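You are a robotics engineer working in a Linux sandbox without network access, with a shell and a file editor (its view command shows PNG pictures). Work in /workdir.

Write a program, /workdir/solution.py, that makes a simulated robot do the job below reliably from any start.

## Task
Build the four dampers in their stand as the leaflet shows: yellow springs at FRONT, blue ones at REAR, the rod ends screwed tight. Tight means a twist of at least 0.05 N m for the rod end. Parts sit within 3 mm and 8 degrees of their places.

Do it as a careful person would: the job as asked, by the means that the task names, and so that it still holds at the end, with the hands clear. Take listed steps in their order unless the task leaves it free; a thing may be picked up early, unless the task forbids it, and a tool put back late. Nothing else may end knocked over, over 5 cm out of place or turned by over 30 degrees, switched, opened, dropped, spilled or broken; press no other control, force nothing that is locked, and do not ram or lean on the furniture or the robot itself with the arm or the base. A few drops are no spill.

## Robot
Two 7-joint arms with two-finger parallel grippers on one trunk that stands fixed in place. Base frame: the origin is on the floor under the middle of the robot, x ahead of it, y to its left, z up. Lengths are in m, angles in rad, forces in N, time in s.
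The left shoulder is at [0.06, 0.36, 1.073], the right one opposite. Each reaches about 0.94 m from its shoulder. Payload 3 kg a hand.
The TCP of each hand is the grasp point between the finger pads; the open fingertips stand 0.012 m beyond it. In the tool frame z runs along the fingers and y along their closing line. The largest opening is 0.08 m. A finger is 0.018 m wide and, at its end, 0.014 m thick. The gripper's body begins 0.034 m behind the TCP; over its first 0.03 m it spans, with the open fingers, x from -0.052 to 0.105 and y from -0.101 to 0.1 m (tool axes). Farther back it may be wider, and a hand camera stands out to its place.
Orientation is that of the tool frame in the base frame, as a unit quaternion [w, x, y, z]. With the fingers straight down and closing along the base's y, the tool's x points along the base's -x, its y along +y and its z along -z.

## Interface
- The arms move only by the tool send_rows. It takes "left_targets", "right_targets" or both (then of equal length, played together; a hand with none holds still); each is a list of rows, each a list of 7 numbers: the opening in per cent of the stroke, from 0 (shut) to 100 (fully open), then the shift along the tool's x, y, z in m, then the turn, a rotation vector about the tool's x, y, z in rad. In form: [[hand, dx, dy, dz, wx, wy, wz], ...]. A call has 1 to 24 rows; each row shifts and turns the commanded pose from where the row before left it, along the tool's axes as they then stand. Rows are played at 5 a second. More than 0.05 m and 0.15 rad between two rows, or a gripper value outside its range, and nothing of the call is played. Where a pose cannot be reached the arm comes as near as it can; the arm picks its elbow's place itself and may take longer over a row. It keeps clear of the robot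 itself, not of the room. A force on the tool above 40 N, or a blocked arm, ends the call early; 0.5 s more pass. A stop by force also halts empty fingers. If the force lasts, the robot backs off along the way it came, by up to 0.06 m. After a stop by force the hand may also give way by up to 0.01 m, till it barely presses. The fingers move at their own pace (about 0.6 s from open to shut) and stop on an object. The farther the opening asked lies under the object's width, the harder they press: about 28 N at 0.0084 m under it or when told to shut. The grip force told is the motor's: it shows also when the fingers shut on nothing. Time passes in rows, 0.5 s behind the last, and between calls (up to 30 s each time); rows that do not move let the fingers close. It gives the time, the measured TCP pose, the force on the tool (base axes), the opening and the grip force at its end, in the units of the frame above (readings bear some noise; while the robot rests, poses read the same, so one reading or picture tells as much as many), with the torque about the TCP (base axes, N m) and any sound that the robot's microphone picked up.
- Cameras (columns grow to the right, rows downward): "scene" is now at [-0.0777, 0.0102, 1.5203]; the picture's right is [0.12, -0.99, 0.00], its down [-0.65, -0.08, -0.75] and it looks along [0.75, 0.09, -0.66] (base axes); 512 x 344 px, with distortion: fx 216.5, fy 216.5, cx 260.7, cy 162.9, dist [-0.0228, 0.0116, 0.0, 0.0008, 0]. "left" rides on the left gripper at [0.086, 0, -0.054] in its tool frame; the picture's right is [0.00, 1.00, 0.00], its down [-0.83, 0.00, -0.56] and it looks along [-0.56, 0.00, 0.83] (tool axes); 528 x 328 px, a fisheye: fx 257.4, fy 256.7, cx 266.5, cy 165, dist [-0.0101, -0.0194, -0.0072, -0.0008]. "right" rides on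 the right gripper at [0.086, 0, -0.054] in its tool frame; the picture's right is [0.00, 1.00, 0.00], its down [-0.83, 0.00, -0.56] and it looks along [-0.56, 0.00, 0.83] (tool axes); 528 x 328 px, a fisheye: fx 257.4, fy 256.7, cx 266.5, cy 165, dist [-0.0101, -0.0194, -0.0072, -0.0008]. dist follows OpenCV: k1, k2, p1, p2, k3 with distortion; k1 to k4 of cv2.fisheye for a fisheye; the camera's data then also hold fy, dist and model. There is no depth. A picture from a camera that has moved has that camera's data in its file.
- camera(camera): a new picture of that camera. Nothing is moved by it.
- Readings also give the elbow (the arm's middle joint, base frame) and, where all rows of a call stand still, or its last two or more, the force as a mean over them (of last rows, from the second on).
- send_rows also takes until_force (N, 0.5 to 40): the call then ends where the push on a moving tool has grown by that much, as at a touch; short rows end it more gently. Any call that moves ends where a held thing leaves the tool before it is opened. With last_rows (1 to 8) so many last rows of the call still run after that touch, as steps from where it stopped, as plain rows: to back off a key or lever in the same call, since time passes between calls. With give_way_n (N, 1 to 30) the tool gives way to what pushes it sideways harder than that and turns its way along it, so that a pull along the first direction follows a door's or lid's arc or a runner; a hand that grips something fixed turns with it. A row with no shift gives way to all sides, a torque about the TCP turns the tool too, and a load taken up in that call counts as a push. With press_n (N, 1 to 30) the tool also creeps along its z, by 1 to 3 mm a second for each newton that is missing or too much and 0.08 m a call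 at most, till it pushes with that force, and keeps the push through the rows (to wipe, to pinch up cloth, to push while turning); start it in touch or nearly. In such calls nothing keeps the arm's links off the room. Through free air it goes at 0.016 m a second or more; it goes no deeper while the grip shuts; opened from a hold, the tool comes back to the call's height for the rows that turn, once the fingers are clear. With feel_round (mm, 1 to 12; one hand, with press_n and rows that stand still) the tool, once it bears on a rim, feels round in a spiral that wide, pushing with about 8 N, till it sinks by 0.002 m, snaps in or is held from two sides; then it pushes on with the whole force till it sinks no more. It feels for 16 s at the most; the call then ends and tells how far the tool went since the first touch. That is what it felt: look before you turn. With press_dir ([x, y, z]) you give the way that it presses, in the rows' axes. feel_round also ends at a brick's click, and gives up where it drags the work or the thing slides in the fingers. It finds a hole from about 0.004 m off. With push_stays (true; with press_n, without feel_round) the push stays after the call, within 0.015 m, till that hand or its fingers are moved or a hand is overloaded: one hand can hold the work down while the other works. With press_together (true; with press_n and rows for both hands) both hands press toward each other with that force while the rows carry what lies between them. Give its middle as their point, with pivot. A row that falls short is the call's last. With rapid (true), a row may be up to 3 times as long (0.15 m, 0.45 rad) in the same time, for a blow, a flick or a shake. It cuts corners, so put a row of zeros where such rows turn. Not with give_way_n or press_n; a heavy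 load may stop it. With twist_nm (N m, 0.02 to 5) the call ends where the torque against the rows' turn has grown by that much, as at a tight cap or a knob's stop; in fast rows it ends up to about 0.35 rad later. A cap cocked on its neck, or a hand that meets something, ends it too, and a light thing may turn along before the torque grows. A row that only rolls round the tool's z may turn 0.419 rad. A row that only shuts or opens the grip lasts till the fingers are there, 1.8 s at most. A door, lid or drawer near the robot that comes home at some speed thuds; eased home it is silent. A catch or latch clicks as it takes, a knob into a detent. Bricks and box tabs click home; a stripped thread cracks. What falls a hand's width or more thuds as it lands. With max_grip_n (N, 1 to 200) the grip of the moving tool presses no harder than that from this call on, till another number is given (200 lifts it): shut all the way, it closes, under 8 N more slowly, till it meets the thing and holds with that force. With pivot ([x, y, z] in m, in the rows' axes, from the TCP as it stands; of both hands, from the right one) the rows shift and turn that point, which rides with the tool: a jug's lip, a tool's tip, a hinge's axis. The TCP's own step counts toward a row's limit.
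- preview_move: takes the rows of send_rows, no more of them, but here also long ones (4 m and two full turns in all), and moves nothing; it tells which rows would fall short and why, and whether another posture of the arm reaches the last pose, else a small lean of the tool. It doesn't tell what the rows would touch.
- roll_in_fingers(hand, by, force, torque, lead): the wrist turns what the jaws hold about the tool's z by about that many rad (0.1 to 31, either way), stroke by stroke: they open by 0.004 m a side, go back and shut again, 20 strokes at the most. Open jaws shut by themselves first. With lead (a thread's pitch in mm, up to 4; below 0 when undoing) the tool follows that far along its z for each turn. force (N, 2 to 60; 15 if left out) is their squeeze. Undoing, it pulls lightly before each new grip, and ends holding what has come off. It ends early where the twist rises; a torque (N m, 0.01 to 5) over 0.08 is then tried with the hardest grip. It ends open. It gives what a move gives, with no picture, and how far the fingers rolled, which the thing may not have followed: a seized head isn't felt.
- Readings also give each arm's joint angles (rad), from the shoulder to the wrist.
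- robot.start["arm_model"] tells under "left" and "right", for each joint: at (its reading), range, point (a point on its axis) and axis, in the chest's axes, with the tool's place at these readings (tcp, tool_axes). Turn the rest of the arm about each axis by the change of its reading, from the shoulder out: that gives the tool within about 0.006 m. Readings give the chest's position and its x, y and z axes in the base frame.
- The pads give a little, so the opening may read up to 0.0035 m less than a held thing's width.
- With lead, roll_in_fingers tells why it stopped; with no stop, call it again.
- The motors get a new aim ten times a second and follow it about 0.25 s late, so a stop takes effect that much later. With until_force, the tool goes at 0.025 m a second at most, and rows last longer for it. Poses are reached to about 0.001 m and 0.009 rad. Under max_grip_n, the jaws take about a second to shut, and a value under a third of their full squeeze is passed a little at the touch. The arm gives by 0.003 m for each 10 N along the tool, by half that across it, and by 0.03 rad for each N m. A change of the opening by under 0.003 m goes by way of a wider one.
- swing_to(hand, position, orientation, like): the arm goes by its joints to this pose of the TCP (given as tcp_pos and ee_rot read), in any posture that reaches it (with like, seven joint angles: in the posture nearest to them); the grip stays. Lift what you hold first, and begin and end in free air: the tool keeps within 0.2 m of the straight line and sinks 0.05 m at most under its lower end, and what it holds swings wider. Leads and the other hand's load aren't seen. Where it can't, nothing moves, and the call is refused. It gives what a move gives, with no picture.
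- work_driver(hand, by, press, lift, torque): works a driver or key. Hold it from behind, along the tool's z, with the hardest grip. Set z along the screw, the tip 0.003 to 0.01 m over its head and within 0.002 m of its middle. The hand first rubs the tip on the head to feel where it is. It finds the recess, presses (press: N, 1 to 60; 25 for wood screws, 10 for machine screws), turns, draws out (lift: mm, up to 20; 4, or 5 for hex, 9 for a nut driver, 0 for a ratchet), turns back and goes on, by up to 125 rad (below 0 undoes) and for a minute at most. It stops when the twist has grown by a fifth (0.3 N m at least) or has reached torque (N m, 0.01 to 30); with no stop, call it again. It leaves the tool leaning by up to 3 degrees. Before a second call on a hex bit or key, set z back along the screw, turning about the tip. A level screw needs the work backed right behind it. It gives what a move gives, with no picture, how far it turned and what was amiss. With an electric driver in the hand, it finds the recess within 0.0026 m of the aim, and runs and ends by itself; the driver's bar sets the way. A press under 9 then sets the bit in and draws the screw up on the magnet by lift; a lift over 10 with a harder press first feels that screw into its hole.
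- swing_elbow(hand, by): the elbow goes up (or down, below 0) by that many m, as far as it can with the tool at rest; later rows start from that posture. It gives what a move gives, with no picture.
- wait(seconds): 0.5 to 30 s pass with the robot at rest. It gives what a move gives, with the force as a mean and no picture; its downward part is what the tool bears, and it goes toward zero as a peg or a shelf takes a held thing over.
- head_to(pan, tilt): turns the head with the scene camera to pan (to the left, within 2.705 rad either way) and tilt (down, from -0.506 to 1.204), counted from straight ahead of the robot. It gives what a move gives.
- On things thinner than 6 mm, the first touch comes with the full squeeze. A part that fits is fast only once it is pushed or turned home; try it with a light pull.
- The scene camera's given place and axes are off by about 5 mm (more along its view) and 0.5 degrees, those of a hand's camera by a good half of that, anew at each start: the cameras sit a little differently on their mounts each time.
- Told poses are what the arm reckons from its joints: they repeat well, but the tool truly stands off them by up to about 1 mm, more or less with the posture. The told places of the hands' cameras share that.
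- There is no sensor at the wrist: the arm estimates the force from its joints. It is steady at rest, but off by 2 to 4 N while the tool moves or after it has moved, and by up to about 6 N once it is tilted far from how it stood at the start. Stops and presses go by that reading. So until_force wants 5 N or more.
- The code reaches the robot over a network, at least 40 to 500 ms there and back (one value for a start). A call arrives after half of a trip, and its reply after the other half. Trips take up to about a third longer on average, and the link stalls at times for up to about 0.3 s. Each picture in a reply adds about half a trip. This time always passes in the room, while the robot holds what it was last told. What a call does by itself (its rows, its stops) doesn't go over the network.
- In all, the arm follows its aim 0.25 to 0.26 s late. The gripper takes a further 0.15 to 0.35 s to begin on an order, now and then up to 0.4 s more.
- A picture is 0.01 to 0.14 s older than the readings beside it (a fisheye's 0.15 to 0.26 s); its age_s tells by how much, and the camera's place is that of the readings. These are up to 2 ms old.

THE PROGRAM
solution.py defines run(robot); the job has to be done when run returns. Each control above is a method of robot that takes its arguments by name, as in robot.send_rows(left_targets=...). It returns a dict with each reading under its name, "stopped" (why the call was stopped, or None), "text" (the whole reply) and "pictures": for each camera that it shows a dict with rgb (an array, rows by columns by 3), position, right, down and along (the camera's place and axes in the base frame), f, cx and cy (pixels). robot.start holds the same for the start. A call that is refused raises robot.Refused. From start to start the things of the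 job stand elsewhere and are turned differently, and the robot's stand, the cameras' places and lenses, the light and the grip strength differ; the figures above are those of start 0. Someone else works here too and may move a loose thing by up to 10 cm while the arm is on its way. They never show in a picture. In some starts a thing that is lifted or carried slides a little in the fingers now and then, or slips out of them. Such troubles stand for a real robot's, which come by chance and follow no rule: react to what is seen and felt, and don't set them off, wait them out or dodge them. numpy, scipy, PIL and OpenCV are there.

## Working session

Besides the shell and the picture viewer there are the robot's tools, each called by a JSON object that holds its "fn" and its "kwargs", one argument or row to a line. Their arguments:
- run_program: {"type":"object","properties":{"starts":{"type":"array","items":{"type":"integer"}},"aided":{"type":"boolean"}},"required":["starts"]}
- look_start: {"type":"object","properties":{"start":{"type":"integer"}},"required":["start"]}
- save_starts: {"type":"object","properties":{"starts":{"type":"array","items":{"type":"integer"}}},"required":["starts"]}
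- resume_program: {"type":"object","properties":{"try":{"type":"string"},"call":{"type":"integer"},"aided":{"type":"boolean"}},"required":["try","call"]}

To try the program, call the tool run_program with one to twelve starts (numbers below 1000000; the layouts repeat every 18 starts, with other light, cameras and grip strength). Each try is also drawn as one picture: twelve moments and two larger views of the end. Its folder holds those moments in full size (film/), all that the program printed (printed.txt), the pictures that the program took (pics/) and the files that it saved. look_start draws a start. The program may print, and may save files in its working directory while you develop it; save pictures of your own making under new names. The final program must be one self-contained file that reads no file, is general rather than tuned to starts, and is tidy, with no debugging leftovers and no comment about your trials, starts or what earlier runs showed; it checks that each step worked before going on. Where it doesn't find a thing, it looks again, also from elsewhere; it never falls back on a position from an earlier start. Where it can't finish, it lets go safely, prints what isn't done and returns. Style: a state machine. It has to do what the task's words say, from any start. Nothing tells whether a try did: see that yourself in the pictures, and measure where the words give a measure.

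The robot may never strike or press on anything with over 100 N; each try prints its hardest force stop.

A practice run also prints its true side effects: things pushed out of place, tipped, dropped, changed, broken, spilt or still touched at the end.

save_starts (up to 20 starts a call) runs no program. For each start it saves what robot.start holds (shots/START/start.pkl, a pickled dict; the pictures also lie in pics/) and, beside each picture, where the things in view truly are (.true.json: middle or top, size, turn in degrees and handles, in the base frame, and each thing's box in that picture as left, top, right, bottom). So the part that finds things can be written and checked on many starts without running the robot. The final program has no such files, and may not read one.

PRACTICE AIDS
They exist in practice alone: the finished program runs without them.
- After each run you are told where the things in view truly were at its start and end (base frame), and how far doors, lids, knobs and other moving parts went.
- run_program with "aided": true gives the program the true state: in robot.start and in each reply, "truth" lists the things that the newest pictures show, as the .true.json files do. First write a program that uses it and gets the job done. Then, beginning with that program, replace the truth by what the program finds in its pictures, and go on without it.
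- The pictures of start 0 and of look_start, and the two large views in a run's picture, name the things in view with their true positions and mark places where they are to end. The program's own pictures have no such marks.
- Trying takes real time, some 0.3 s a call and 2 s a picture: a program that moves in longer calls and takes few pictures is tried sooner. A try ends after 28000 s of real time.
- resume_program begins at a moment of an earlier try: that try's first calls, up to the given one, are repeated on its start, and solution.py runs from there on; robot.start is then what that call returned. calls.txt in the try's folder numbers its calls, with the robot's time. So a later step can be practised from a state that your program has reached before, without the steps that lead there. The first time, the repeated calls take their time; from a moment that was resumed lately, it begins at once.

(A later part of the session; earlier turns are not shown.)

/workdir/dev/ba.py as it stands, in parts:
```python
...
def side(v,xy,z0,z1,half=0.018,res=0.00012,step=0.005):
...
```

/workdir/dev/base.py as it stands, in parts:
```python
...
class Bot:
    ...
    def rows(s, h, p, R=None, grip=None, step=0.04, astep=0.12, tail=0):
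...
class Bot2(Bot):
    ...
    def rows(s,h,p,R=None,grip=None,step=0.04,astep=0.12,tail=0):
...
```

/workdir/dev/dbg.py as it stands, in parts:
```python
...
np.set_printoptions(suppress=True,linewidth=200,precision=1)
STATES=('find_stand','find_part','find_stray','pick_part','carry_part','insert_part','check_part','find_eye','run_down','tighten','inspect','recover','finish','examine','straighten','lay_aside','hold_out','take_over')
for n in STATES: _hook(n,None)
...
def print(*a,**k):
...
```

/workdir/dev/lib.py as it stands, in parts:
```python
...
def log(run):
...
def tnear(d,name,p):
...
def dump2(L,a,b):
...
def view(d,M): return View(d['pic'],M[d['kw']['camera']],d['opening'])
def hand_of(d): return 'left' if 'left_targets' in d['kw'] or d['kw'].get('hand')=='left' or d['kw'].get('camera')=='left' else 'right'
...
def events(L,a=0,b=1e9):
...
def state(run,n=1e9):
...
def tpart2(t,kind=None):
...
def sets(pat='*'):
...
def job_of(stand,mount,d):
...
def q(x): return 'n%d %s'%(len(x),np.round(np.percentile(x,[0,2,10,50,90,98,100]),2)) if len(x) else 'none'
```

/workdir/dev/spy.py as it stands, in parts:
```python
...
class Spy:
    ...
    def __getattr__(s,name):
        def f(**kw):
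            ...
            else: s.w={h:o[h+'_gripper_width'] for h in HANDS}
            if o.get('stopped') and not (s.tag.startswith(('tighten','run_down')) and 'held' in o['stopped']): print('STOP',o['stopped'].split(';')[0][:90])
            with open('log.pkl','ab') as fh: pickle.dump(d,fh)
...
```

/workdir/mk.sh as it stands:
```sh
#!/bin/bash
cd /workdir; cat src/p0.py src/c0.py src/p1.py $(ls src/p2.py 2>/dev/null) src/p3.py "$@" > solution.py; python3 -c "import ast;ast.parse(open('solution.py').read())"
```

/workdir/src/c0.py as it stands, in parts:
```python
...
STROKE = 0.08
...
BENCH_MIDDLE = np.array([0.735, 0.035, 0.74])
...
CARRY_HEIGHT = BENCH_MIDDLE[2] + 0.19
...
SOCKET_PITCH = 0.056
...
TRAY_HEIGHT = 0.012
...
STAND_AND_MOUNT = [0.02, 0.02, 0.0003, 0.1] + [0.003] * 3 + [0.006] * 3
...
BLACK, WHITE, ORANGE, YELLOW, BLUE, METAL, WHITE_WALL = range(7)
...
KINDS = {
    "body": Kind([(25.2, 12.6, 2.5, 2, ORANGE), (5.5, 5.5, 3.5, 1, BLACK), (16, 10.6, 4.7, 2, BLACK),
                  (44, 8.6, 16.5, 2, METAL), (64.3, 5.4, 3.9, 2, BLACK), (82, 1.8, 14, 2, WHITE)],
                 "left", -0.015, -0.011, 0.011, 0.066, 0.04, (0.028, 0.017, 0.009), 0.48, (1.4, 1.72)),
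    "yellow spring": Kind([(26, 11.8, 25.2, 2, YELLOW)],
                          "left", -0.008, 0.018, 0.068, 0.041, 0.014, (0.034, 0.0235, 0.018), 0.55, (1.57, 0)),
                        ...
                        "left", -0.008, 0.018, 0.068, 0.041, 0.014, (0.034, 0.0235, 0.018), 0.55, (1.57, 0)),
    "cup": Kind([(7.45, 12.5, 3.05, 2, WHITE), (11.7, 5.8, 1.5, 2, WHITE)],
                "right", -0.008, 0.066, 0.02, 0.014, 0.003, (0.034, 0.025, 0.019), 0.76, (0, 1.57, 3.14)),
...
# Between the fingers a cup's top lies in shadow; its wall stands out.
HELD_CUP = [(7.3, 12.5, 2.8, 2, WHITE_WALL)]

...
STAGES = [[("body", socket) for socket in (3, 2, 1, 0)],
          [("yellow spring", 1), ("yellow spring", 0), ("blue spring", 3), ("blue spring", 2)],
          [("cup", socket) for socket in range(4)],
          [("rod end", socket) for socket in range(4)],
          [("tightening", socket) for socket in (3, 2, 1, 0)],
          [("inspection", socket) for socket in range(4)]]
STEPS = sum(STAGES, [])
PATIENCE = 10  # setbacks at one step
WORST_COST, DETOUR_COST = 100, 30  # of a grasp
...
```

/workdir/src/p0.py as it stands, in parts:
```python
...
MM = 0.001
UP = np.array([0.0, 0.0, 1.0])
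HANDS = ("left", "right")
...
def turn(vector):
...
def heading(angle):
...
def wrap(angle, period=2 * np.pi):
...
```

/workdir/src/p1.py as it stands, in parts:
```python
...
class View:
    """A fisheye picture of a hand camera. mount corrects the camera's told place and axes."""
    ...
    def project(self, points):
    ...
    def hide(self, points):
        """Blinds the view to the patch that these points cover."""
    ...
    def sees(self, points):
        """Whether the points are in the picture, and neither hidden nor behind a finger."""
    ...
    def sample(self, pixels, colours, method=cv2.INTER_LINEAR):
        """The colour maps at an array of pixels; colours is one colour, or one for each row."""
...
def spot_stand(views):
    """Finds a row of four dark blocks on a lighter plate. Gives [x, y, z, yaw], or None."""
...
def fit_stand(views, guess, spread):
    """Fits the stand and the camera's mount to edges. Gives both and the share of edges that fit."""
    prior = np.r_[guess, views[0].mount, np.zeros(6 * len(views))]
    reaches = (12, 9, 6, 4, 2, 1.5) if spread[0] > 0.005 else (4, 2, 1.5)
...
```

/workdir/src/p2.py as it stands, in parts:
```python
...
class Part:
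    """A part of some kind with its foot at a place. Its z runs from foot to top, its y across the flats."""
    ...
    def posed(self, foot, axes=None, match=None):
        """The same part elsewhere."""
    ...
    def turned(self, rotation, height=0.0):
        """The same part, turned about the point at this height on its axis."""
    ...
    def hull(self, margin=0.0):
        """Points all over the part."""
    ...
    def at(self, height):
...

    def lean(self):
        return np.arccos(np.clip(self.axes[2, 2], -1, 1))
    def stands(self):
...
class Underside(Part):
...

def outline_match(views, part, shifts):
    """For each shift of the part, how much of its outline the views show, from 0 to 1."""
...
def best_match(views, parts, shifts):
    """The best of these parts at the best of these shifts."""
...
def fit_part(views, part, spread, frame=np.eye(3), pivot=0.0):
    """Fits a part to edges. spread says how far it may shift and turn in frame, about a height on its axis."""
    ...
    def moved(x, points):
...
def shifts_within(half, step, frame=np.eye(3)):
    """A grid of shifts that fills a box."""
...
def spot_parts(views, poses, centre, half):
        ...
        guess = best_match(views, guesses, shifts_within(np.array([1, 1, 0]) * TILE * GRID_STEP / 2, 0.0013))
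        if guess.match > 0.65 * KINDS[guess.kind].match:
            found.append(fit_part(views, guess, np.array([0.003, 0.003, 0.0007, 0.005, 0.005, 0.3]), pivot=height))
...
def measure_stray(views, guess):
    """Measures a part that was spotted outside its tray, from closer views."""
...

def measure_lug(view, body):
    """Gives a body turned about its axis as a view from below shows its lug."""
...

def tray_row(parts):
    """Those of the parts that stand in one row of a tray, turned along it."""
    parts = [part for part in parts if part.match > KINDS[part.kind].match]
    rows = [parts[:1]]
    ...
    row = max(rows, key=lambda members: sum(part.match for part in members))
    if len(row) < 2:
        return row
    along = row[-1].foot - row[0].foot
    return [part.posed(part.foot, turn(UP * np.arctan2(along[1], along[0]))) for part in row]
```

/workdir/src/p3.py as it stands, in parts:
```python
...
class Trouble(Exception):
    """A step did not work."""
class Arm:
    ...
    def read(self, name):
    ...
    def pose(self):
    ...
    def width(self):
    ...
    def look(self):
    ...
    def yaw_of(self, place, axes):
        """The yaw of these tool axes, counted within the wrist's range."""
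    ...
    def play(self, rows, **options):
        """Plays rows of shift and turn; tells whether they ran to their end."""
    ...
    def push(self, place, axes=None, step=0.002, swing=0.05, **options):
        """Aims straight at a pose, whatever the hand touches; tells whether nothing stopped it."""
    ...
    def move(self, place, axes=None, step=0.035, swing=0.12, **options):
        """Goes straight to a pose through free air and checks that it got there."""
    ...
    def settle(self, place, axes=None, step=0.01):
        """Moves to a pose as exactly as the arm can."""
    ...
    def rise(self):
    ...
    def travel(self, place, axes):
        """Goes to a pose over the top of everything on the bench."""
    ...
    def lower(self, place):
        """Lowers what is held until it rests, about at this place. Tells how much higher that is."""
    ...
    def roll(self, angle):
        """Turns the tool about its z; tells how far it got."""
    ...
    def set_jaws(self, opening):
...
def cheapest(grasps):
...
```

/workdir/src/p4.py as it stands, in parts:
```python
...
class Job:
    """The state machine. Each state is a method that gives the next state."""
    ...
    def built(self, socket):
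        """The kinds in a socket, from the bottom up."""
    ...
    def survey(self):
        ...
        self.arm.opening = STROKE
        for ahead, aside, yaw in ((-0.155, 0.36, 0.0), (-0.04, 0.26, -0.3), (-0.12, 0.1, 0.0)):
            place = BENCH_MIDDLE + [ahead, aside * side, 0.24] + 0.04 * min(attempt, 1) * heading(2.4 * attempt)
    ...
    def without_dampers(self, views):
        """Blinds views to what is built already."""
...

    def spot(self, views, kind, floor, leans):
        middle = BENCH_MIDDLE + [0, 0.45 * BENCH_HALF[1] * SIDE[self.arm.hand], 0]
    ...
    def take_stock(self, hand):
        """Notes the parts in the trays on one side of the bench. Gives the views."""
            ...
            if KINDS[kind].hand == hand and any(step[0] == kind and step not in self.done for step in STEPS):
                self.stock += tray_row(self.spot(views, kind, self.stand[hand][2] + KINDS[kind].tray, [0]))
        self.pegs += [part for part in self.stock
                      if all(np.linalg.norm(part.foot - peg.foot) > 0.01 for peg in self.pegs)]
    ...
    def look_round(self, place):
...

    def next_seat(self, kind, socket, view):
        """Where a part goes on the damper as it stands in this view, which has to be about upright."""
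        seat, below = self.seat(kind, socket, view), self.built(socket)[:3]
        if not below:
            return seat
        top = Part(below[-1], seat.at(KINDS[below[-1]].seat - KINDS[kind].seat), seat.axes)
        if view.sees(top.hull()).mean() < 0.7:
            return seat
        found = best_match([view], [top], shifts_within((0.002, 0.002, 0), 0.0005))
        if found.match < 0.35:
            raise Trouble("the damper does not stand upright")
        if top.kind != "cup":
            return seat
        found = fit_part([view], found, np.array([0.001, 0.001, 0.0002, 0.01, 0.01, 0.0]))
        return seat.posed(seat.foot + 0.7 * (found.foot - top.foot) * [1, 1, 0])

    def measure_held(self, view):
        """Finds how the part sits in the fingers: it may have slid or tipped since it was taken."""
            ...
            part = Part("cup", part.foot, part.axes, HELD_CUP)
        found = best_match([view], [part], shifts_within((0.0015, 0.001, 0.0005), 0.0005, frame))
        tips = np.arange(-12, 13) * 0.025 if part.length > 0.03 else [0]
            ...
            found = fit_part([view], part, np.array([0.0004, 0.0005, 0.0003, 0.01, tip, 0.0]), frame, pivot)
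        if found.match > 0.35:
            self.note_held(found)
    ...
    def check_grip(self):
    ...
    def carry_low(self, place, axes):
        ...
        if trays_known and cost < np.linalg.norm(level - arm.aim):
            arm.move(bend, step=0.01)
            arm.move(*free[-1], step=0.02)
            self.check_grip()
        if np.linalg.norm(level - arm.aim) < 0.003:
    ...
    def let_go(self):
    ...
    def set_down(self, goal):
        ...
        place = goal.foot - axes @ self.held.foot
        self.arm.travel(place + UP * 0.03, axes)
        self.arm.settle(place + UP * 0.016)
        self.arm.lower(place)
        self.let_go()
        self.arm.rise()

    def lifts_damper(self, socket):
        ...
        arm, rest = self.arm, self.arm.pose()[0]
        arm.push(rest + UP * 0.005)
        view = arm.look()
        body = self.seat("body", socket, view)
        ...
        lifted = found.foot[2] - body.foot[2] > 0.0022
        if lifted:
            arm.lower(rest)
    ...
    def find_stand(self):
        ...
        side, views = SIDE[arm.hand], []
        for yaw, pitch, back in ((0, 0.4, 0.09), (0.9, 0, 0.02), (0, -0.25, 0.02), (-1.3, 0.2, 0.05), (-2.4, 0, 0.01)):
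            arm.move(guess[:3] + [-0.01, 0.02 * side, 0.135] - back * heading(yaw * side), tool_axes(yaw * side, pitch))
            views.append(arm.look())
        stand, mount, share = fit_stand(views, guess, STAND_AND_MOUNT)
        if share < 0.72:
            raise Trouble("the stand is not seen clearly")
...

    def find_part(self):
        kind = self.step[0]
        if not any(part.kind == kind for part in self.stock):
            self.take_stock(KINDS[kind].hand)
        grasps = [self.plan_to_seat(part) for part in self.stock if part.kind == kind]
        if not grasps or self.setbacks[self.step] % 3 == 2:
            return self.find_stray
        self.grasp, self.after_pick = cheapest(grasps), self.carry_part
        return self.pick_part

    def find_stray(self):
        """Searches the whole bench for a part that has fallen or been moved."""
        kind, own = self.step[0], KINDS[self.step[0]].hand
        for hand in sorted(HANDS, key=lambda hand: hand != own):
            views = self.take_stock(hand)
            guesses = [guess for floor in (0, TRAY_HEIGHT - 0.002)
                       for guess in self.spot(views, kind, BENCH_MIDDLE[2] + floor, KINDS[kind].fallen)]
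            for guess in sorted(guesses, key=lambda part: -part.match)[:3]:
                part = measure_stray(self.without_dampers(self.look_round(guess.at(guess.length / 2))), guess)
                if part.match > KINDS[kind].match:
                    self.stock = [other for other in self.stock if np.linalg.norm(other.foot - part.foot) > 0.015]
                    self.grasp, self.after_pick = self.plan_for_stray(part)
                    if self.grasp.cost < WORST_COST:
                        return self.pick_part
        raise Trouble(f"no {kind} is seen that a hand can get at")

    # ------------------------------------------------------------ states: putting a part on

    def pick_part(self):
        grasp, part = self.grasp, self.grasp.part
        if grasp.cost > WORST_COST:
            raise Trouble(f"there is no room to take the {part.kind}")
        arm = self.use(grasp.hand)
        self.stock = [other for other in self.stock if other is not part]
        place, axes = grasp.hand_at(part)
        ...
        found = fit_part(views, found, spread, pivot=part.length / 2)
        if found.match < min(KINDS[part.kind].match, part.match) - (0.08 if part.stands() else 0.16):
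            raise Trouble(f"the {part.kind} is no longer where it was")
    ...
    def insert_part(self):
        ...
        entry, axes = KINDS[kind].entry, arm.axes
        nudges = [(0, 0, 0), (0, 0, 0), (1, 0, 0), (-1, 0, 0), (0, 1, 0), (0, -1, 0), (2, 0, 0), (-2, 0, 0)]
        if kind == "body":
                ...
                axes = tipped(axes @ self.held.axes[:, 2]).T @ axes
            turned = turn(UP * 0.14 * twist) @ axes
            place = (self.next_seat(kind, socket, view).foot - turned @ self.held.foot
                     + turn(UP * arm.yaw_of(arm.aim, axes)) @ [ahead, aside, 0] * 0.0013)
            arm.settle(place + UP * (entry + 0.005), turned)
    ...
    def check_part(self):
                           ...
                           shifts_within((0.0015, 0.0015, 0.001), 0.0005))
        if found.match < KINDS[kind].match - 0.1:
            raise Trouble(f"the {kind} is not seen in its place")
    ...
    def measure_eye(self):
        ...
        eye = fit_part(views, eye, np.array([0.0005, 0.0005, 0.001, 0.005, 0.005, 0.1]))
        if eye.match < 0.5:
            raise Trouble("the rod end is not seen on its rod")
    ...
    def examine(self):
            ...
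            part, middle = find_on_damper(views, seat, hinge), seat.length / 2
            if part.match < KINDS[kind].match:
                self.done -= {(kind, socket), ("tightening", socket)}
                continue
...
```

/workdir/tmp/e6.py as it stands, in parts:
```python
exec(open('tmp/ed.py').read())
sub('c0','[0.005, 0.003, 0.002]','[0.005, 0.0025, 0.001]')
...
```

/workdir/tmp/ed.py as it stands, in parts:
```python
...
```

```bash
cd /workdir && python3 - <<'E'
exec(open('tmp/ed.py').read())
sub('c0','[(7.45, 12.5, 3.05, 2, WHITE), (11.7, 5.8, 1.5, 2, WHITE)]','[(6.8, 12.5, 3.05, 2, WHITE), (11, 5.8, 1.5, 2, WHITE)]')
sub('c0','HELD_CUP = [(7.3,','HELD_CUP = [(6.7,')
sub('p2','''    def lean(self):''','''    def clear(self):
        """Whether the pictures show it well enough for a find."""
        return self.match > KINDS[self.kind].match

    def confirmed(self):
        """Whether the pictures show it well enough for a part that is expected there."""
        return self.match > 0.62 * KINDS[self.kind].match

    def lean(self):''')
sub('p2','guess.match > 0.65 * KINDS[guess.kind].match','guess.confirmed()')
sub('p2','if part.match > KINDS[part.kind].match]','if part.clear()]')
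sub('p4','if part.match > KINDS[kind].match:','if part.clear():')
sub('p4','if found.match < min(KINDS[part.kind].match, part.match) - (0.08 if part.stands() else 0.16):','if not found.confirmed():')
sub('p4','if found.match < KINDS[kind].match - 0.1:','if not found.confirmed():')
sub('p4','if eye.match < 0.5:','if not eye.confirmed():')
sub('p4','''            if part.match < KINDS[kind].match:
''','''            if not (part.confirmed() if (kind, socket) in self.done else part.clear()):
''')
between('p4','    def next_seat(','    def measure_held(','''    def next_seat(self, kind, socket, view):
        """Where a part goes on the damper as it stands in this view, which has to be about upright."""
        seat, below = self.seat(kind, socket, view), self.built(socket)
        if below:
            damper = stack(below, seat)
            found = best_match([view], [damper], shifts_within((0.0015, 0.0015, 0), 0.0005))
            if found.match < 0.45 and view.sees(damper.hull()).mean() > 0.7:
                raise Trouble("the damper does not stand upright")
        if "cup" in below:
            cup = stack(["cup"], seat)
            found = best_match([view], [cup], shifts_within((0.002, 0.002, 0), 0.0005))
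            found = fit_part([view], found, np.array([0.001, 0.001, 0.0002, 0.01, 0.01, 0.0]))
            if found.confirmed():
                return seat.posed(seat.foot + 0.7 * (found.foot - cup.foot) * [1, 1, 0])
        return seat

''')
sub('p2','''def outline_match(''','''def stack(kinds, seat):
    """What shows of these kinds on a damper, as one part in the frame of another's seat."""
    shape = [(z + (KINDS[kind].seat - KINDS[seat.kind].seat) / MM, radius, half, axis, colour)
             for kind in kinds for z, radius, half, axis, colour in KINDS[kind].shape
             if axis == 2 and KINDS[kind].seat + z * MM > 0.009]
    return Part(seat.kind, seat.foot, seat.axes, shape)


def outline_match(''')
between('p4','''        found = best_match([view], [part], shifts_within((0.0015, 0.001, 0.0005)''','''        if found.match > 0.35:''','''        found = find_in_fingers(view, part, frame, pivot)
''')
sub('p2','''def measure_lug(''','''def find_in_fingers(view, part, frame, pivot):
    """Looks for a held part: as it was gripped, else slid down, else also tipped about the grip."""
    slides = shifts_within((0, 0.001, 0.015), 0.0005, frame) - UP * 0.011
    tips = np.arange(-12, 13) * 0.025 if part.length > 0.03 else [0]
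    found, tip = part, 0.0008 / max(pivot, 0.01)
    best = best_match([view], [part], shifts_within((0.0015, 0.001, 0.0005), 0.0005, frame)).match
    for poses in ([part], [part.turned(turn(frame[:, 1] * angle), pivot) for angle in tips]):
        other = best_match([view], poses, slides)
        if other.match > best + 0.08:
            found, best = other, other.match
    return fit_part([view], found, np.array([0.0004, 0.0005, 0.0003 if found is part else 0.002, 0.01, tip, 0.0]),
                    frame, pivot)


def rose_with_hand(before, after, part):
    """Whether a part has kept its place in the picture rather than on the bench, while the hand rose."""
    points = part.hull()[:, None] + shifts_within((0.003, 0.003, 0), 0.0015)
    first, stayed, followed = (view.sample(view.project(spots), WHITE) for view, spots in
                               ((before, points), (after, points), (after, points + after.place - before.place)))
    return np.abs(followed - first).mean() < np.abs(stayed - first).mean()


def measure_lug(''')
between('p4','''        arm.push(rest + UP * 0.005)
        view''','''        if lifted:''','''        views = []
        for height in (0.002, 0.007):
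            arm.push(rest + UP * height)
            views.append(arm.look())
        lifted = rose_with_hand(*views, stack(self.built(socket)[1:], self.seat("rod end", socket)))
''')
sub('p4','if share < 0.72:','if share < 0.62:')
sub('p4','(0, -0.25, 0.02)','(0, -0.15, 0.03)')
between('p4','''        nudges = [(0, 0, 0), (0, 0, 0)''','''        for ahead, aside''','''        nudges = [(ahead, aside, 0) for ahead, aside in NUDGES]
        if kind == "body":
            nudges[1:1] = [(0, 0, twist) for twist in (0.14, -0.14, 0.28, -0.28)]
''')
sub('p4','turn(UP * 0.14 * twist)','turn(UP * twist)')
sub('p4','[ahead, aside, 0] * 0.0013','[ahead, aside, 0] * MM')
sub('c0','''PATIENCE =''','''# Where a part that catches is tried, in mm toward the camera and to its side.
NUDGES = [(0.6, 0), (1.8, 0), (-0.6, 0), (0.6, 1.2), (0.6, -1.2), (2.9, 0), (-1.7, 0), (1.8, 1), (1.8, -1)]
PATIENCE =''')
E
cat > dev/w8.py <<'E'
exec(open('dev/lib.py').read())
from collections import defaultdict
R=defaultdict(list)
for run,stand,mount,C in sets():
    for h in HANDS:
        D=[d for d in C if d['tag'].startswith('find_stand') and d['kw']['camera']==h][-5:]
        for nm,off in (('ok',[.004,-.004,0,.03]),('pitch',[0,.056,0,0]),('far',[.02,.02,0,.2])):
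            s,m,share=fit_stand([View(d['pic'],np.zeros(6),d['opening']) for d in D],stand[h]+off,STAND_AND_MOUNT)
            R[nm,np.abs(s-stand[h])[:2].max()<.002].append(share)
for k in sorted(R): print(k,q(R[k]))
L=[d for d in log('046_start15') if 'pic' in d and d['tag'].startswith('find_stand')]
for a in (0,13):
    V=[View(d['pic'],np.zeros(6),d['opening']) for d in L[a:a+8]]; g=spot_stand(V[:3]); s,m,share=fit_stand(V[3:],g,STAND_AND_MOUNT); print(L[a+7]['n'],g*1e3,s*1e3,m*1e3,share)
print(state('046_start15')['mount']['right']*1e3)
dump2(log('046_start12'),752,772)
E
python3 dev/w8.py
```

```text
('far', np.False_) n20 [0.07 0.07 0.07 0.11 0.2  0.35 0.4 ]
('ok', np.True_) n20 [0.75 0.75 0.8  0.89 0.97 0.98 0.98]
('pitch', np.False_) n20 [0.6  0.6  0.62 0.69 0.71 0.72 0.72]
18 [752.  27. 760.  20.] [763.96  34.98 760.09   1.11] [-2.76  1.75 -1.36  0.6   4.59 -2.38] 0.7019064124783362
51 [752.  29. 760.   0.] [764.09  34.71 760.1   -2.09] [-2.67  1.7  -1.53  0.19  3.26  0.01] 0.6952380952380952
[-3.2   1.12 -1.35 -1.67  3.74 -1.41]
752 dt 0.8 ask 8.7 roll 0.20 w 8.3 0.0 eye 179.0 off 63 body -91.0 12 tz -0.06 
753 dt 0.7 ask 8.7 roll 0.20 w 8.3 0.2 eye 179.0 off 74 body -91.0 12 tz 0.01 
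754 dt 0.8 ask 8.7 roll 0.20 w 8.3 0.1 eye 179.0 off 86 body -91.0 11 tz -0.03 
755 dt 0.7 ask 8.7 roll 0.20 w 8.3 0.1 eye 179.0 off -83 body -90.0 9 tz -0.08 
756 dt 0.8 ask 8.7 roll 0.20 w 8.3 0.2 eye 179.0 off -71 body -90.0 10 tz -0.03 
757 dt 0.7 ask 8.7 roll 0.20 w 8.3 0.1 eye 179.0 off -60 body -90.0 10 tz -0.04 
758 dt 0.9 ask 8.7 roll 0.20 w 8.3 0.0 eye 178.0 off -50 body -90.0 11 tz -0.05 
759 dt 0.7 ask 8.7 roll 0.20 w 8.3 0.0 eye 178.0 off -38 body -90.0 12 tz 0.0 
760 dt 1.0 ask 8.7 roll 0.20 w 8.3 0.1 eye 178.0 off -27 body -90.0 12 tz 0.03 
761 dt 0.7 ask 8.7 roll 0.20 w 8.3 0.0 eye 178.0 off -15 body -89.0 13 tz -0.06 
762 dt 0.8 ask 8.7 roll 0.20 w 8.3 0.0 eye 178.0 off -4 body -89.0 13 tz 0.15 
763 dt 0.7 ask 8.7 roll 0.20 w 8.3 0.0 eye 179.0 off 9 body -88.0 13 tz -0.05 
764 dt 0.8 ask 8.7 roll 0.20 w 8.3 0.1 eye 178.0 off 19 body -89.0 14 tz 0.04 
765 dt 0.8 ask 8.7 roll 0.20 w 8.3 0.1 eye 178.0 off 31 body -89.0 14 tz 0.01 
766 dt 0.8 ask 8.7 roll 0.20 w 8.3 0.1 eye 178.0 off 42 body -89.0 15 tz -0.03 
767 dt 0.7 ask 8.7 roll 0.20 w 8.3 0.0 eye 178.0 off 54 body -89.0 15 tz 0.01 
768 dt 0.8 ask 8.7 roll 0.20 w 8.3 0.0 eye 178.0 off 65 body -89.0 14 tz 0.0 
769 dt 0.8 ask 8.7 roll 0.20 w 8.3 0.0 eye 178.0 off 77 body -89.0 14 tz 0.06 
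770 dt 1.1 ask 8.7 roll -0.20 w 8.3 0.0 eye 178.0 off 65 body -89.0 14 tz -0.05 
771 dt 1.6 ask 8.7 roll 0.00 w 8.3 0.1 eye 178.0 off 65 body -89.0 14 tz -0.03 
772 dt 2.3 ask 20.0 roll 0.00 w 20.2 0.1 eye 178.0 off 65 body -89.0 14 tz -0.04 
```

```bash
cd /workdir && cat >> dev/lib.py <<'E'
def dump3(L,a,b):
    for p,d in zip(L,L[1:]):
        if not a<=d['n']<=b or d['call']=='camera': continue
        h=hand_of(d); rows=np.array(d['kw'].get(h+'_targets',[[0]*7])); P=np.array(d[h+'_tcp_pos'])
        R=Rotation.from_quat(np.roll(d[h+'_ee_rot'],-1)).as_matrix(); y=np.degrees(np.arctan2(-R[0,1],R[1,1])); e,b_=tnear(d,'end',P),tnear(d,'body',P)
        print(d['n'],'r%.2f'%rows[:,6].sum(),'w%.1f'%(d[h+'_gripper_width']*1e3),d[h+'_grasp_force'],*np.round(P*1e3,1),'y%d'%y,'eye',*np.round(np.array(e['centre'])*1e3).astype(int),'off %.0f'%wrap(e['yaw']-y,180),'b',round(b_['centre'][2]*1e3),int(b_['yaw']),b_['tilt'],'STOP' if d['stopped'] else '')
E
python3 - <<'E'
exec(open('/workdir/dev/lib.py').read())
L=log('046_start12'); events(L); dump3(L,722,748); print(); L=log('037_start1'); dump3(L,462,471); print(); dump3(L,564,573)
for r in ('046_start13','046_start15'): events(log(r))
E
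```

```text
747 tighten tightening 3 socket 3 lean [757. -49. 799.] 11 [765.  -48.6 869.4] 173/0
790 straighten tightening 3 socket 3 ok [763. -50. 798.] 2 [764.6 -48.5 841.1] 39/17
722 r0.00 w11.5 0.1 765.7 -49.2 879.5 y-154 eye 765 -49 852 off 6 b 797 -95 0 
723 r0.00 w11.5 0.1 765.6 -49.2 879.5 y-154 eye 765 -49 852 off 6 b 797 -95 0 
724 r0.00 w11.5 0.1 765.0 -49.2 873.7 y-154 eye 765 -49 852 off 6 b 797 -95 0 
725 r0.00 w11.5 0.0 765.1 -49.0 868.6 y-154 eye 765 -49 852 off 6 b 797 -95 0 
726 r0.70 w11.8 0.4 764.7 -48.8 868.4 y165 eye 765 -49 852 off 25 b 798 -96 0 
727 r0.70 w11.8 0.9 764.9 -48.5 868.3 y125 eye 765 -49 852 off 26 b 798 -96 0 
728 r0.70 w11.8 1.4 764.6 -48.7 868.4 y85 eye 765 -49 852 off 27 b 798 -96 0 
729 r0.70 w11.8 1.1 764.7 -48.8 868.4 y45 eye 765 -49 852 off 26 b 798 -95 0 
730 r0.69 w11.8 1.6 764.7 -48.6 868.5 y5 eye 765 -49 852 off 27 b 798 -96 0 
731 r-0.10 w11.5 0.0 764.8 -48.7 868.5 y11 eye 765 -49 852 off 22 b 797 -95 0 
732 r-0.35 w11.5 0.1 764.6 -48.6 869.2 y31 eye 765 -49 852 off 2 b 797 -95 0 
733 r0.00 w11.5 0.0 764.7 -49.5 882.3 y31 eye 765 -49 852 off 2 b 797 -95 0 
734 r-3.14 w11.5 0.1 765.0 -48.2 883.0 y-148 eye 765 -49 852 off 1 b 797 -95 0 
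736 r0.00 w11.5 0.0 764.7 -48.0 879.7 y-148 eye 765 -49 852 off 1 b 797 -95 0 
737 r0.00 w11.5 0.0 764.9 -48.3 873.8 y-148 eye 765 -49 852 off 1 b 797 -95 0 
738 r0.00 w11.5 0.0 764.9 -48.3 868.6 y-148 eye 765 -49 852 off 1 b 797 -95 0 
739 r0.70 w6.4 13.4 765.0 -48.8 869.1 y171 eye 765 -49 852 off -2 b 798 -96 0 
740 r0.70 w12.5 4.3 765.1 -48.7 868.8 y131 eye 765 -49 852 off 36 b 798 -97 0 
741 r-0.10 w12.5 4.7 765.0 -48.5 868.8 y137 eye 765 -49 852 off 36 b 798 -91 0 
742 r-0.10 w12.2 3.8 764.9 -48.2 868.8 y142 eye 765 -48 852 off 35 b 798 -86 0 
743 r-0.10 w12.2 3.5 765.0 -48.5 868.8 y148 eye 765 -49 852 off 31 b 798 -85 0 
744 r-0.10 w11.2 0.1 764.9 -48.3 869.2 y153 eye 765 -50 852 off 0 b 797 -91 0 STOP
745 r-0.35 w11.2 0.2 765.2 -48.3 869.6 y173 eye 765 -49 852 off -20 b 798 -91 1 
746 r0.00 w14.4 0.0 765.0 -48.6 869.3 y173 eye 765 -50 852 off -20 b 797 -91 0 
747 r0.00 w8.3 0.1 765.0 -48.6 869.4 y173 eye 746 -49 852 off 5 b 799 -90 11 
748 r0.20 w8.3 0.0 765.2 -48.8 869.5 y162 eye 746 -49 852 off 17 b 799 -90 11 

462 r0.00 w11.5 0.1 765.0 -49.0 871.7 y-154 eye 765 -49 856 off 6 b 797 -95 0 
463 r0.70 w11.8 0.9 765.0 -49.0 871.7 y165 eye 765 -49 856 off 26 b 798 -96 0 
464 r0.70 w11.8 1.0 765.1 -49.5 871.4 y125 eye 765 -49 855 off 26 b 798 -96 0 
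465 r0.70 w11.8 0.5 765.3 -49.4 871.3 y85 eye 765 -49 855 off 26 b 798 -96 0 
466 r0.70 w11.8 0.7 764.6 -49.3 871.2 y45 eye 765 -49 855 off 26 b 798 -96 0 
467 r0.69 w11.8 0.8 765.1 -49.3 871.7 y5 eye 765 -49 856 off 26 b 798 -95 0 
468 r-0.35 w11.5 0.2 765.3 -49.5 871.6 y25 eye 779 -46 856 off 3 b 799 -90 8 
469 r0.00 w11.5 0.0 765.1 -49.1 885.3 y25 eye 738 -52 855 off 4 b 800 -90 16 
470 r-3.14 w11.5 0.1 765.2 -49.1 885.1 y-153 eye 738 -52 855 off 4 b 800 -90 16 

564 r0.00 w11.8 0.0 764.0 -49.4 869.9 y-154 eye 765 -50 854 off 11 b 797 -90 0 
565 r0.70 w11.8 0.0 763.6 -49.9 870.0 y165 eye 784 -43 854 off 37 b 799 -89 11 
566 r0.70 w11.8 0.1 763.7 -49.9 869.9 y125 eye 786 -50 854 off 78 b 799 -90 12 
567 r0.70 w11.8 0.2 763.7 -49.1 870.1 y85 eye 784 -63 854 off -62 b 799 -91 14 
568 r0.70 w11.8 0.0 764.2 -50.0 870.1 y45 eye 780 -70 854 off -22 b 799 -90 15 
569 r0.69 w11.8 0.0 763.8 -49.5 869.9 y5 eye 780 -70 854 off 17 b 799 -90 15 
570 r-0.35 w11.8 0.1 763.8 -49.8 870.2 y25 eye 780 -70 854 off -3 b 799 -90 15 
571 r0.00 w11.8 0.2 763.7 -49.7 884.0 y25 eye 780 -70 854 off -3 b 799 -90 15 
572 r-3.14 w11.8 0.0 764.7 -49.0 884.1 y-154 eye 780 -70 854 off -3 b 799 -90 15 
242 insert_part yellow spring 1 socket 1 lean [762.  63. 798.] 4 [763.4  63.7 904.2] 0/-11
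243 insert_part yellow spring 1 socket 1 ok [765.  63. 797.] 0 [765.8  63.4 875.3] 0/-11
```

```bash
cd /workdir && python3 - <<'E'
exec(open('tmp/ed.py').read())
sub('p1','''    prior = np.r_[guess, views[0].mount''','''    views = [copy(view) for view in views]
    prior = np.r_[guess, views[0].mount''')
sub('p4','''        stand, mount, share = fit_stand(views, guess, STAND_AND_MOUNT)
        if share < 0.62:''','''        guesses = [guess + np.r_[k * SOCKET_PITCH * heading(guess[3] + np.pi / 2), 0] for k in (-1, 0, 1)]
        stand, mount, share = max((fit_stand(views, near, STAND_AND_MOUNT) for near in guesses), key=lambda fit: fit[2])
        if share < 0.55:''')
sub('p4','''                self.stock += tray_row(self.spot(views, kind, self.stand[hand][2] + KINDS[kind].tray, [0]))
''','''                self.stock += tray_row(self.spot(views, kind, self.stand[hand][2] + KINDS[kind].tray, [0]), self.pegs)
''')
sub('p2','''def tray_row(parts):
    """Those of the parts that stand in one row of a tray, turned along it."""''','''def tray_row(parts, pegs):
    """Those of the parts that stand in one row of a tray, turned along it; a lone body is turned like its peg."""''')
sub('p2','''    if len(row) < 2:
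        return row
''','''    if len(row) < 2:
        return [part.posed(part.foot, peg.axes) for part, peg in product(row, pegs)
                if part.kind == "body" and np.linalg.norm(part.foot - peg.foot) < 0.01][:1] or row
''')
between('p4','    def find_part(self):','    # ------------------------------------------------------------ states: putting','''    def find_part(self):
        """Chooses a part from its tray. One that is missing there is looked for first, while there is most room."""
        kind = self.step[0]
        if not any(part.kind == kind for part in self.stock):
            self.take_stock(KINDS[kind].hand)
        wanted = sum(step[0] == kind and step not in self.done for step in STEPS)
        at_hand = sum(part.kind == kind for part in self.stock)
        if at_hand == 0 or at_hand < wanted and self.setbacks[self.step] < 5:
            return self.find_stray
        return self.choose_part

    def choose_part(self):
        grasps = [self.plan_to_seat(part) for part in self.stock if part.kind == self.step[0]]
        if not grasps:
            raise Trouble(f"no {self.step[0]} is seen that a hand can get at")
        self.grasp, self.after_pick = cheapest(grasps), self.carry_part
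        return self.pick_part

    def find_stray(self):
        """Searches the whole bench for a part that has fallen or been moved."""
        kind, own = self.step[0], KINDS[self.step[0]].hand
        for hand in sorted(HANDS, key=lambda hand: hand != own):
            views = self.take_stock(hand)
            guesses = [guess for floor in (0, TRAY_HEIGHT - 0.002)
                       for guess in self.spot(self.without_known(views), kind, BENCH_MIDDLE[2] + floor, KINDS[kind].fallen)]
            for guess in sorted(guesses, key=lambda part: -part.match)[:3]:
                part = measure_stray(self.without_known(self.look_round(guess.at(guess.length / 2))), guess)
                if part.clear():
                    self.grasp, self.after_pick = self.plan_for_stray(part)
                    if self.grasp.cost < WORST_COST:
                        return self.pick_part
        return self.choose_part

''')
sub('p4','''    def spot(self, views''','''    def without_known(self, views):
        """Blinds views also to the parts in the trays."""
        for view, part in product(views, self.stock):
            view.hide(part.hull(0.002))
        return self.without_dampers(views)

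    def spot(self, views''')
sub('p4','''            arm.move(bend, step=0.01)
''','''            arm.move(bend, step=0.01)
            self.check_grip()
''')
between('p4','''        self.arm.travel(place + UP * 0.03, axes)''','''        self.let_go()
        self.arm.rise()''','''        self.arm.travel(np.r_[place[:2], CARRY_HEIGHT], axes)
        if self.arm.push(place + UP * 0.016, step=0.005, until_force=15):
            self.arm.settle(place + UP * 0.016)
            self.arm.lower(place)
''')
E
cat > dev/drop.py <<'E'
# forced slips for practice of the recovery: the jaws open at a random moment of a carry
DROPS=dict(%DROPS%); NST=%NST%
del STAGES[NST:]; del STEPS[4*NST:]
_rng=None
_carry=Job.carry_part
def carry_part(self):
    global _rng
    if _rng is None: _rng=np.random.default_rng(int(abs(self.stand['left'][0])*1e9)%100000)
    k=self.step[0].split()[-1]; a=self.arm
    left=sum(s[0].endswith(k) and s not in self.done for s in STEPS)
    if not (DROPS.get(k) and a.aim[2]<0.9 and (left<=DROPS[k] or _rng.random()<0.4)): return _carry(self)
    DROPS[k]-=1; T=[_rng.uniform(1.5,8.5)]; play=a.play
    def slip(rows,**o):
        n=int((T[0]-0.5)*5); T[0]-=len(rows)/5+0.7
        if n>=len(rows) or T[0]>100: return play(rows,**o)
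        T[0]=1e9; n=max(n,0); rows=list(rows[:n+5]); w=a.width()+0.008
        tg=[[100*(a.opening if i<n else w)/STROKE,*np.round(r,4).tolist()] for i,r in enumerate(rows)]
        for i in range(0,len(tg),24): a.reply=self.robot.send_rows(**{a.hand+'_targets':tg[i:i+24]})
        a.aim,a.axes=a.pose(); a.opening=w; a.set_jaws(w)
        raise Trouble('DROPPED at %s'%np.round(a.aim*1e3))
    a.play=slip; self.robot.tag='carry_part %s %s'%self.step
    try: r=_carry(self); DROPS[k]+=1; return r
    finally: del a.play
Job.carry_part=carry_part
PATIENCE=6
E
cat > dr.sh <<'E'
#!/bin/bash
sed "s/%DROPS%/$1/; s/%NST%/$2/" dev/drop.py > tmp/drop.py; ./mk.sh src/p4.py dev/spy.py dev/dbg.py tmp/drop.py
E
chmod +x dr.sh
cat > dev/w9.py <<'E'
exec(open('dev/lib.py').read())
from collections import defaultdict
R=defaultdict(list)
for run,stand,mount,C in sets():
    seen=Counter()
    for d in C:
        if not d['tag'].startswith('insert'): continue
        seen[d['tag']]+=1
        if seen[d['tag']]>1 or int(d['tag'][-1])%2: continue
        j=job_of(stand,mount,d); P,A=j.arm.pose(); k=j.step[0]; t=tnear(d,{'spring':'damper spring'}.get(k.split()[-1],k),P)
        if t['tilt']>3: continue
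        v=view(d,mount); fr=turn(UP*j.arm.yaw_of(P,A)); p=tpart2(t,k)
        if k=='cup': p=Part(k,p.foot,p.axes,HELD_CUP)
        ref=fit_part([v],p,np.array([.002,.002,.0001,.003,.003,0]),fr)
        for dz in (0,3,6,12,20)[:3 if k in('cup','rod end') else 5]:
            g=ref.posed(ref.foot+UP*dz*MM); f=find_in_fingers(v,g,fr,(P-g.foot)[2]); e=(f.foot-ref.foot)@fr*1e3
            R[k.split()[-1],dz].append([*e,np.degrees(f.lean()),f.match])
for k in sorted(R): a=np.array(R[k]); print(k,len(a),'mean',a.mean(0),'max',np.abs(a).max(0)[:4],'minmatch %.2f'%a[:,4].min())
E
python3 dev/w9.py
```

```text
('body', 0) 18 mean [ 0.19  0.01 -0.03  0.67  0.77] max [4.97 0.7  0.78 4.28] minmatch 0.62
('body', 3) 18 mean [-0.6   0.02  1.7   1.35  0.73] max [6.51 0.65 2.87 5.86] minmatch 0.50
('body', 6) 18 mean [ 0.98 -0.03 -0.46  1.54  0.76] max [8.61 0.69 2.77 8.23] minmatch 0.56
('body', 12) 18 mean [ 8.94 -0.28  1.18  9.7   0.41] max [12.17  0.65  3.68 12.75] minmatch 0.19
('body', 20) 18 mean [ 7.91 -0.14  3.12 10.03  0.4 ] max [13.26  0.55  5.01 16.61] minmatch 0.20
('cup', 0) 12 mean [-0.32  0.01  0.04  1.48  0.64] max [1.1  0.08 0.27 4.93] minmatch 0.43
('cup', 3) 12 mean [-0.36  0.36  0.16  1.77  0.68] max [0.53 0.78 0.86 2.81] minmatch 0.50
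('cup', 6) 12 mean [-0.35  0.29  0.05  2.27  0.69] max [0.86 0.82 0.82 4.96] minmatch 0.52
('end', 0) 9 mean [-0.04  0.    0.06  0.34  0.57] max [0.2  0.09 0.11 0.6 ] minmatch 0.38
('end', 3) 9 mean [-0.1  -0.22 -3.03  0.47  0.52] max [ 0.5   0.87 18.99  1.94] minmatch 0.18
('end', 6) 9 mean [-0.1  -0.06 -2.78  0.6   0.55] max [ 0.53  0.57 18.25  2.53] minmatch 0.16
('spring', 0) 12 mean [ 0.22 -0.08 -0.23  0.51  0.98] max [0.55 0.19 0.47 0.98] minmatch 0.85
('spring', 3) 12 mean [ 1.12 -0.12 -0.78  1.7   0.98] max [3.57 0.31 1.59 5.5 ] minmatch 0.90
('spring', 6) 12 mean [ 4.01 -0.07 -0.62  6.99  0.78] max [ 7.29  0.35  1.28 11.86] minmatch 0.61
('spring', 12) 12 mean [ 4.52 -0.06  0.33  8.9   0.86] max [ 8.16  0.53  9.63 16.37] minmatch 0.63
('spring', 20) 12 mean [-1.85  0.07  5.4   5.09  0.72] max [ 5.88  0.53 15.42 15.72] minmatch 0.50
```

```bash
cd /workdir && python3 - <<'E'
exec(open('tmp/ed.py').read())
between('p2','def find_in_fingers(','def rose_with_hand','''def find_in_fingers(view, part, frame, pivot):
    """Looks for a held part: as it was gripped, else slid down, else also tipped about the grip."""
    shifts, slides = shifts_within((0, 0.001, 0.001), 0.0005, frame), np.arange(-0.004, 0.025, 0.002)
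    tips = np.arange(-6, 7) * 0.05 if part.length > 0.03 else [0]
    slides = slides[slides < part.length - pivot + 0.011]
    found, best = part, best_match([view], [part], shifts).match
    for angles, margin in (([0], 0.06), (tips, 0.1)):
        poses = [part.turned(turn(frame[:, 1] * angle), pivot) for angle in angles]
        other = best_match([view], [pose.posed(pose.at(-slide)) for pose in poses for slide in slides], shifts)
        if other.match > best + margin:
            found, best = other, other.match
    spread = np.array([0.0004, 0.0005, 0.0003 if found is part else 0.002, 0.01, 0.0005 / max(pivot, 0.01), 0.0])
    return fit_part([view], found, spread, frame, pivot)


''')
E
python3 dev/w9.py
```

```text
('body', 0) 18 mean [-0.05  0.01  0.    0.43  0.76] max [0.18 0.68 0.17 1.05] minmatch 0.59
('body', 3) 18 mean [-0.21  0.01  0.62  0.5   0.76] max [1.5  0.61 3.18 1.06] minmatch 0.53
('body', 6) 18 mean [-0.04  0.02 -0.01  0.47  0.77] max [0.31 0.6  0.42 1.07] minmatch 0.58
('body', 12) 18 mean [-0.04  0.01 -0.01  0.48  0.77] max [0.33 0.62 0.43 1.05] minmatch 0.58
('body', 20) 18 mean [-0.04  0.02 -0.01  0.48  0.77] max [0.33 0.58 0.42 1.07] minmatch 0.58
('cup', 0) 12 mean [-0.08  0.01  0.04  0.52  0.63] max [0.23 0.06 0.32 2.31] minmatch 0.41
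('cup', 3) 12 mean [-0.15  0.32  0.34  0.8   0.67] max [0.33 0.74 1.2  1.73] minmatch 0.46
('cup', 6) 12 mean [-0.13  0.25  0.35  0.9   0.68] max [0.35 0.76 1.2  1.83] minmatch 0.45
('end', 0) 9 mean [-0.02  0.    0.06  0.17  0.57] max [0.13 0.1  0.13 0.32] minmatch 0.39
('end', 3) 9 mean [-0.1   0.03  1.31  0.28  0.61] max [0.26 0.24 5.81 0.77] minmatch 0.42
('end', 6) 9 mean [-0.09 -0.02  1.19  0.36  0.64] max [0.24 0.26 5.95 0.98] minmatch 0.45
('spring', 0) 12 mean [ 0.15 -0.08 -0.22  0.42  0.98] max [0.46 0.2  0.48 0.82] minmatch 0.85
('spring', 3) 12 mean [ 0.58 -0.1  -0.77  0.62  1.  ] max [1.23 0.2  1.58 1.03] minmatch 0.98
('spring', 6) 12 mean [ 0.58 -0.1  -0.76  0.65  1.  ] max [1.22 0.2  1.58 1.1 ] minmatch 0.98
('spring', 12) 12 mean [ 0.58 -0.09 -0.75  0.75  1.  ] max [1.24 0.2  1.54 1.36] minmatch 0.98
('spring', 20) 12 mean [ 0.59 -0.1  -0.7   0.97  1.  ] max [1.24 0.2  1.46 1.77] minmatch 0.98
```

```bash
cd /workdir && sed -i "s/'find_part','find_stray'/'find_part','choose_part','find_stray'/" dev/dbg.py && sed -i "s/if o.get('stopped') and not (/if o.get('stopped') and 'as much as' not in o['stopped'] and not (/" dev/spy.py && ./dr.sh "body=2,spring=2" 2
```

```text
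(no output)
```

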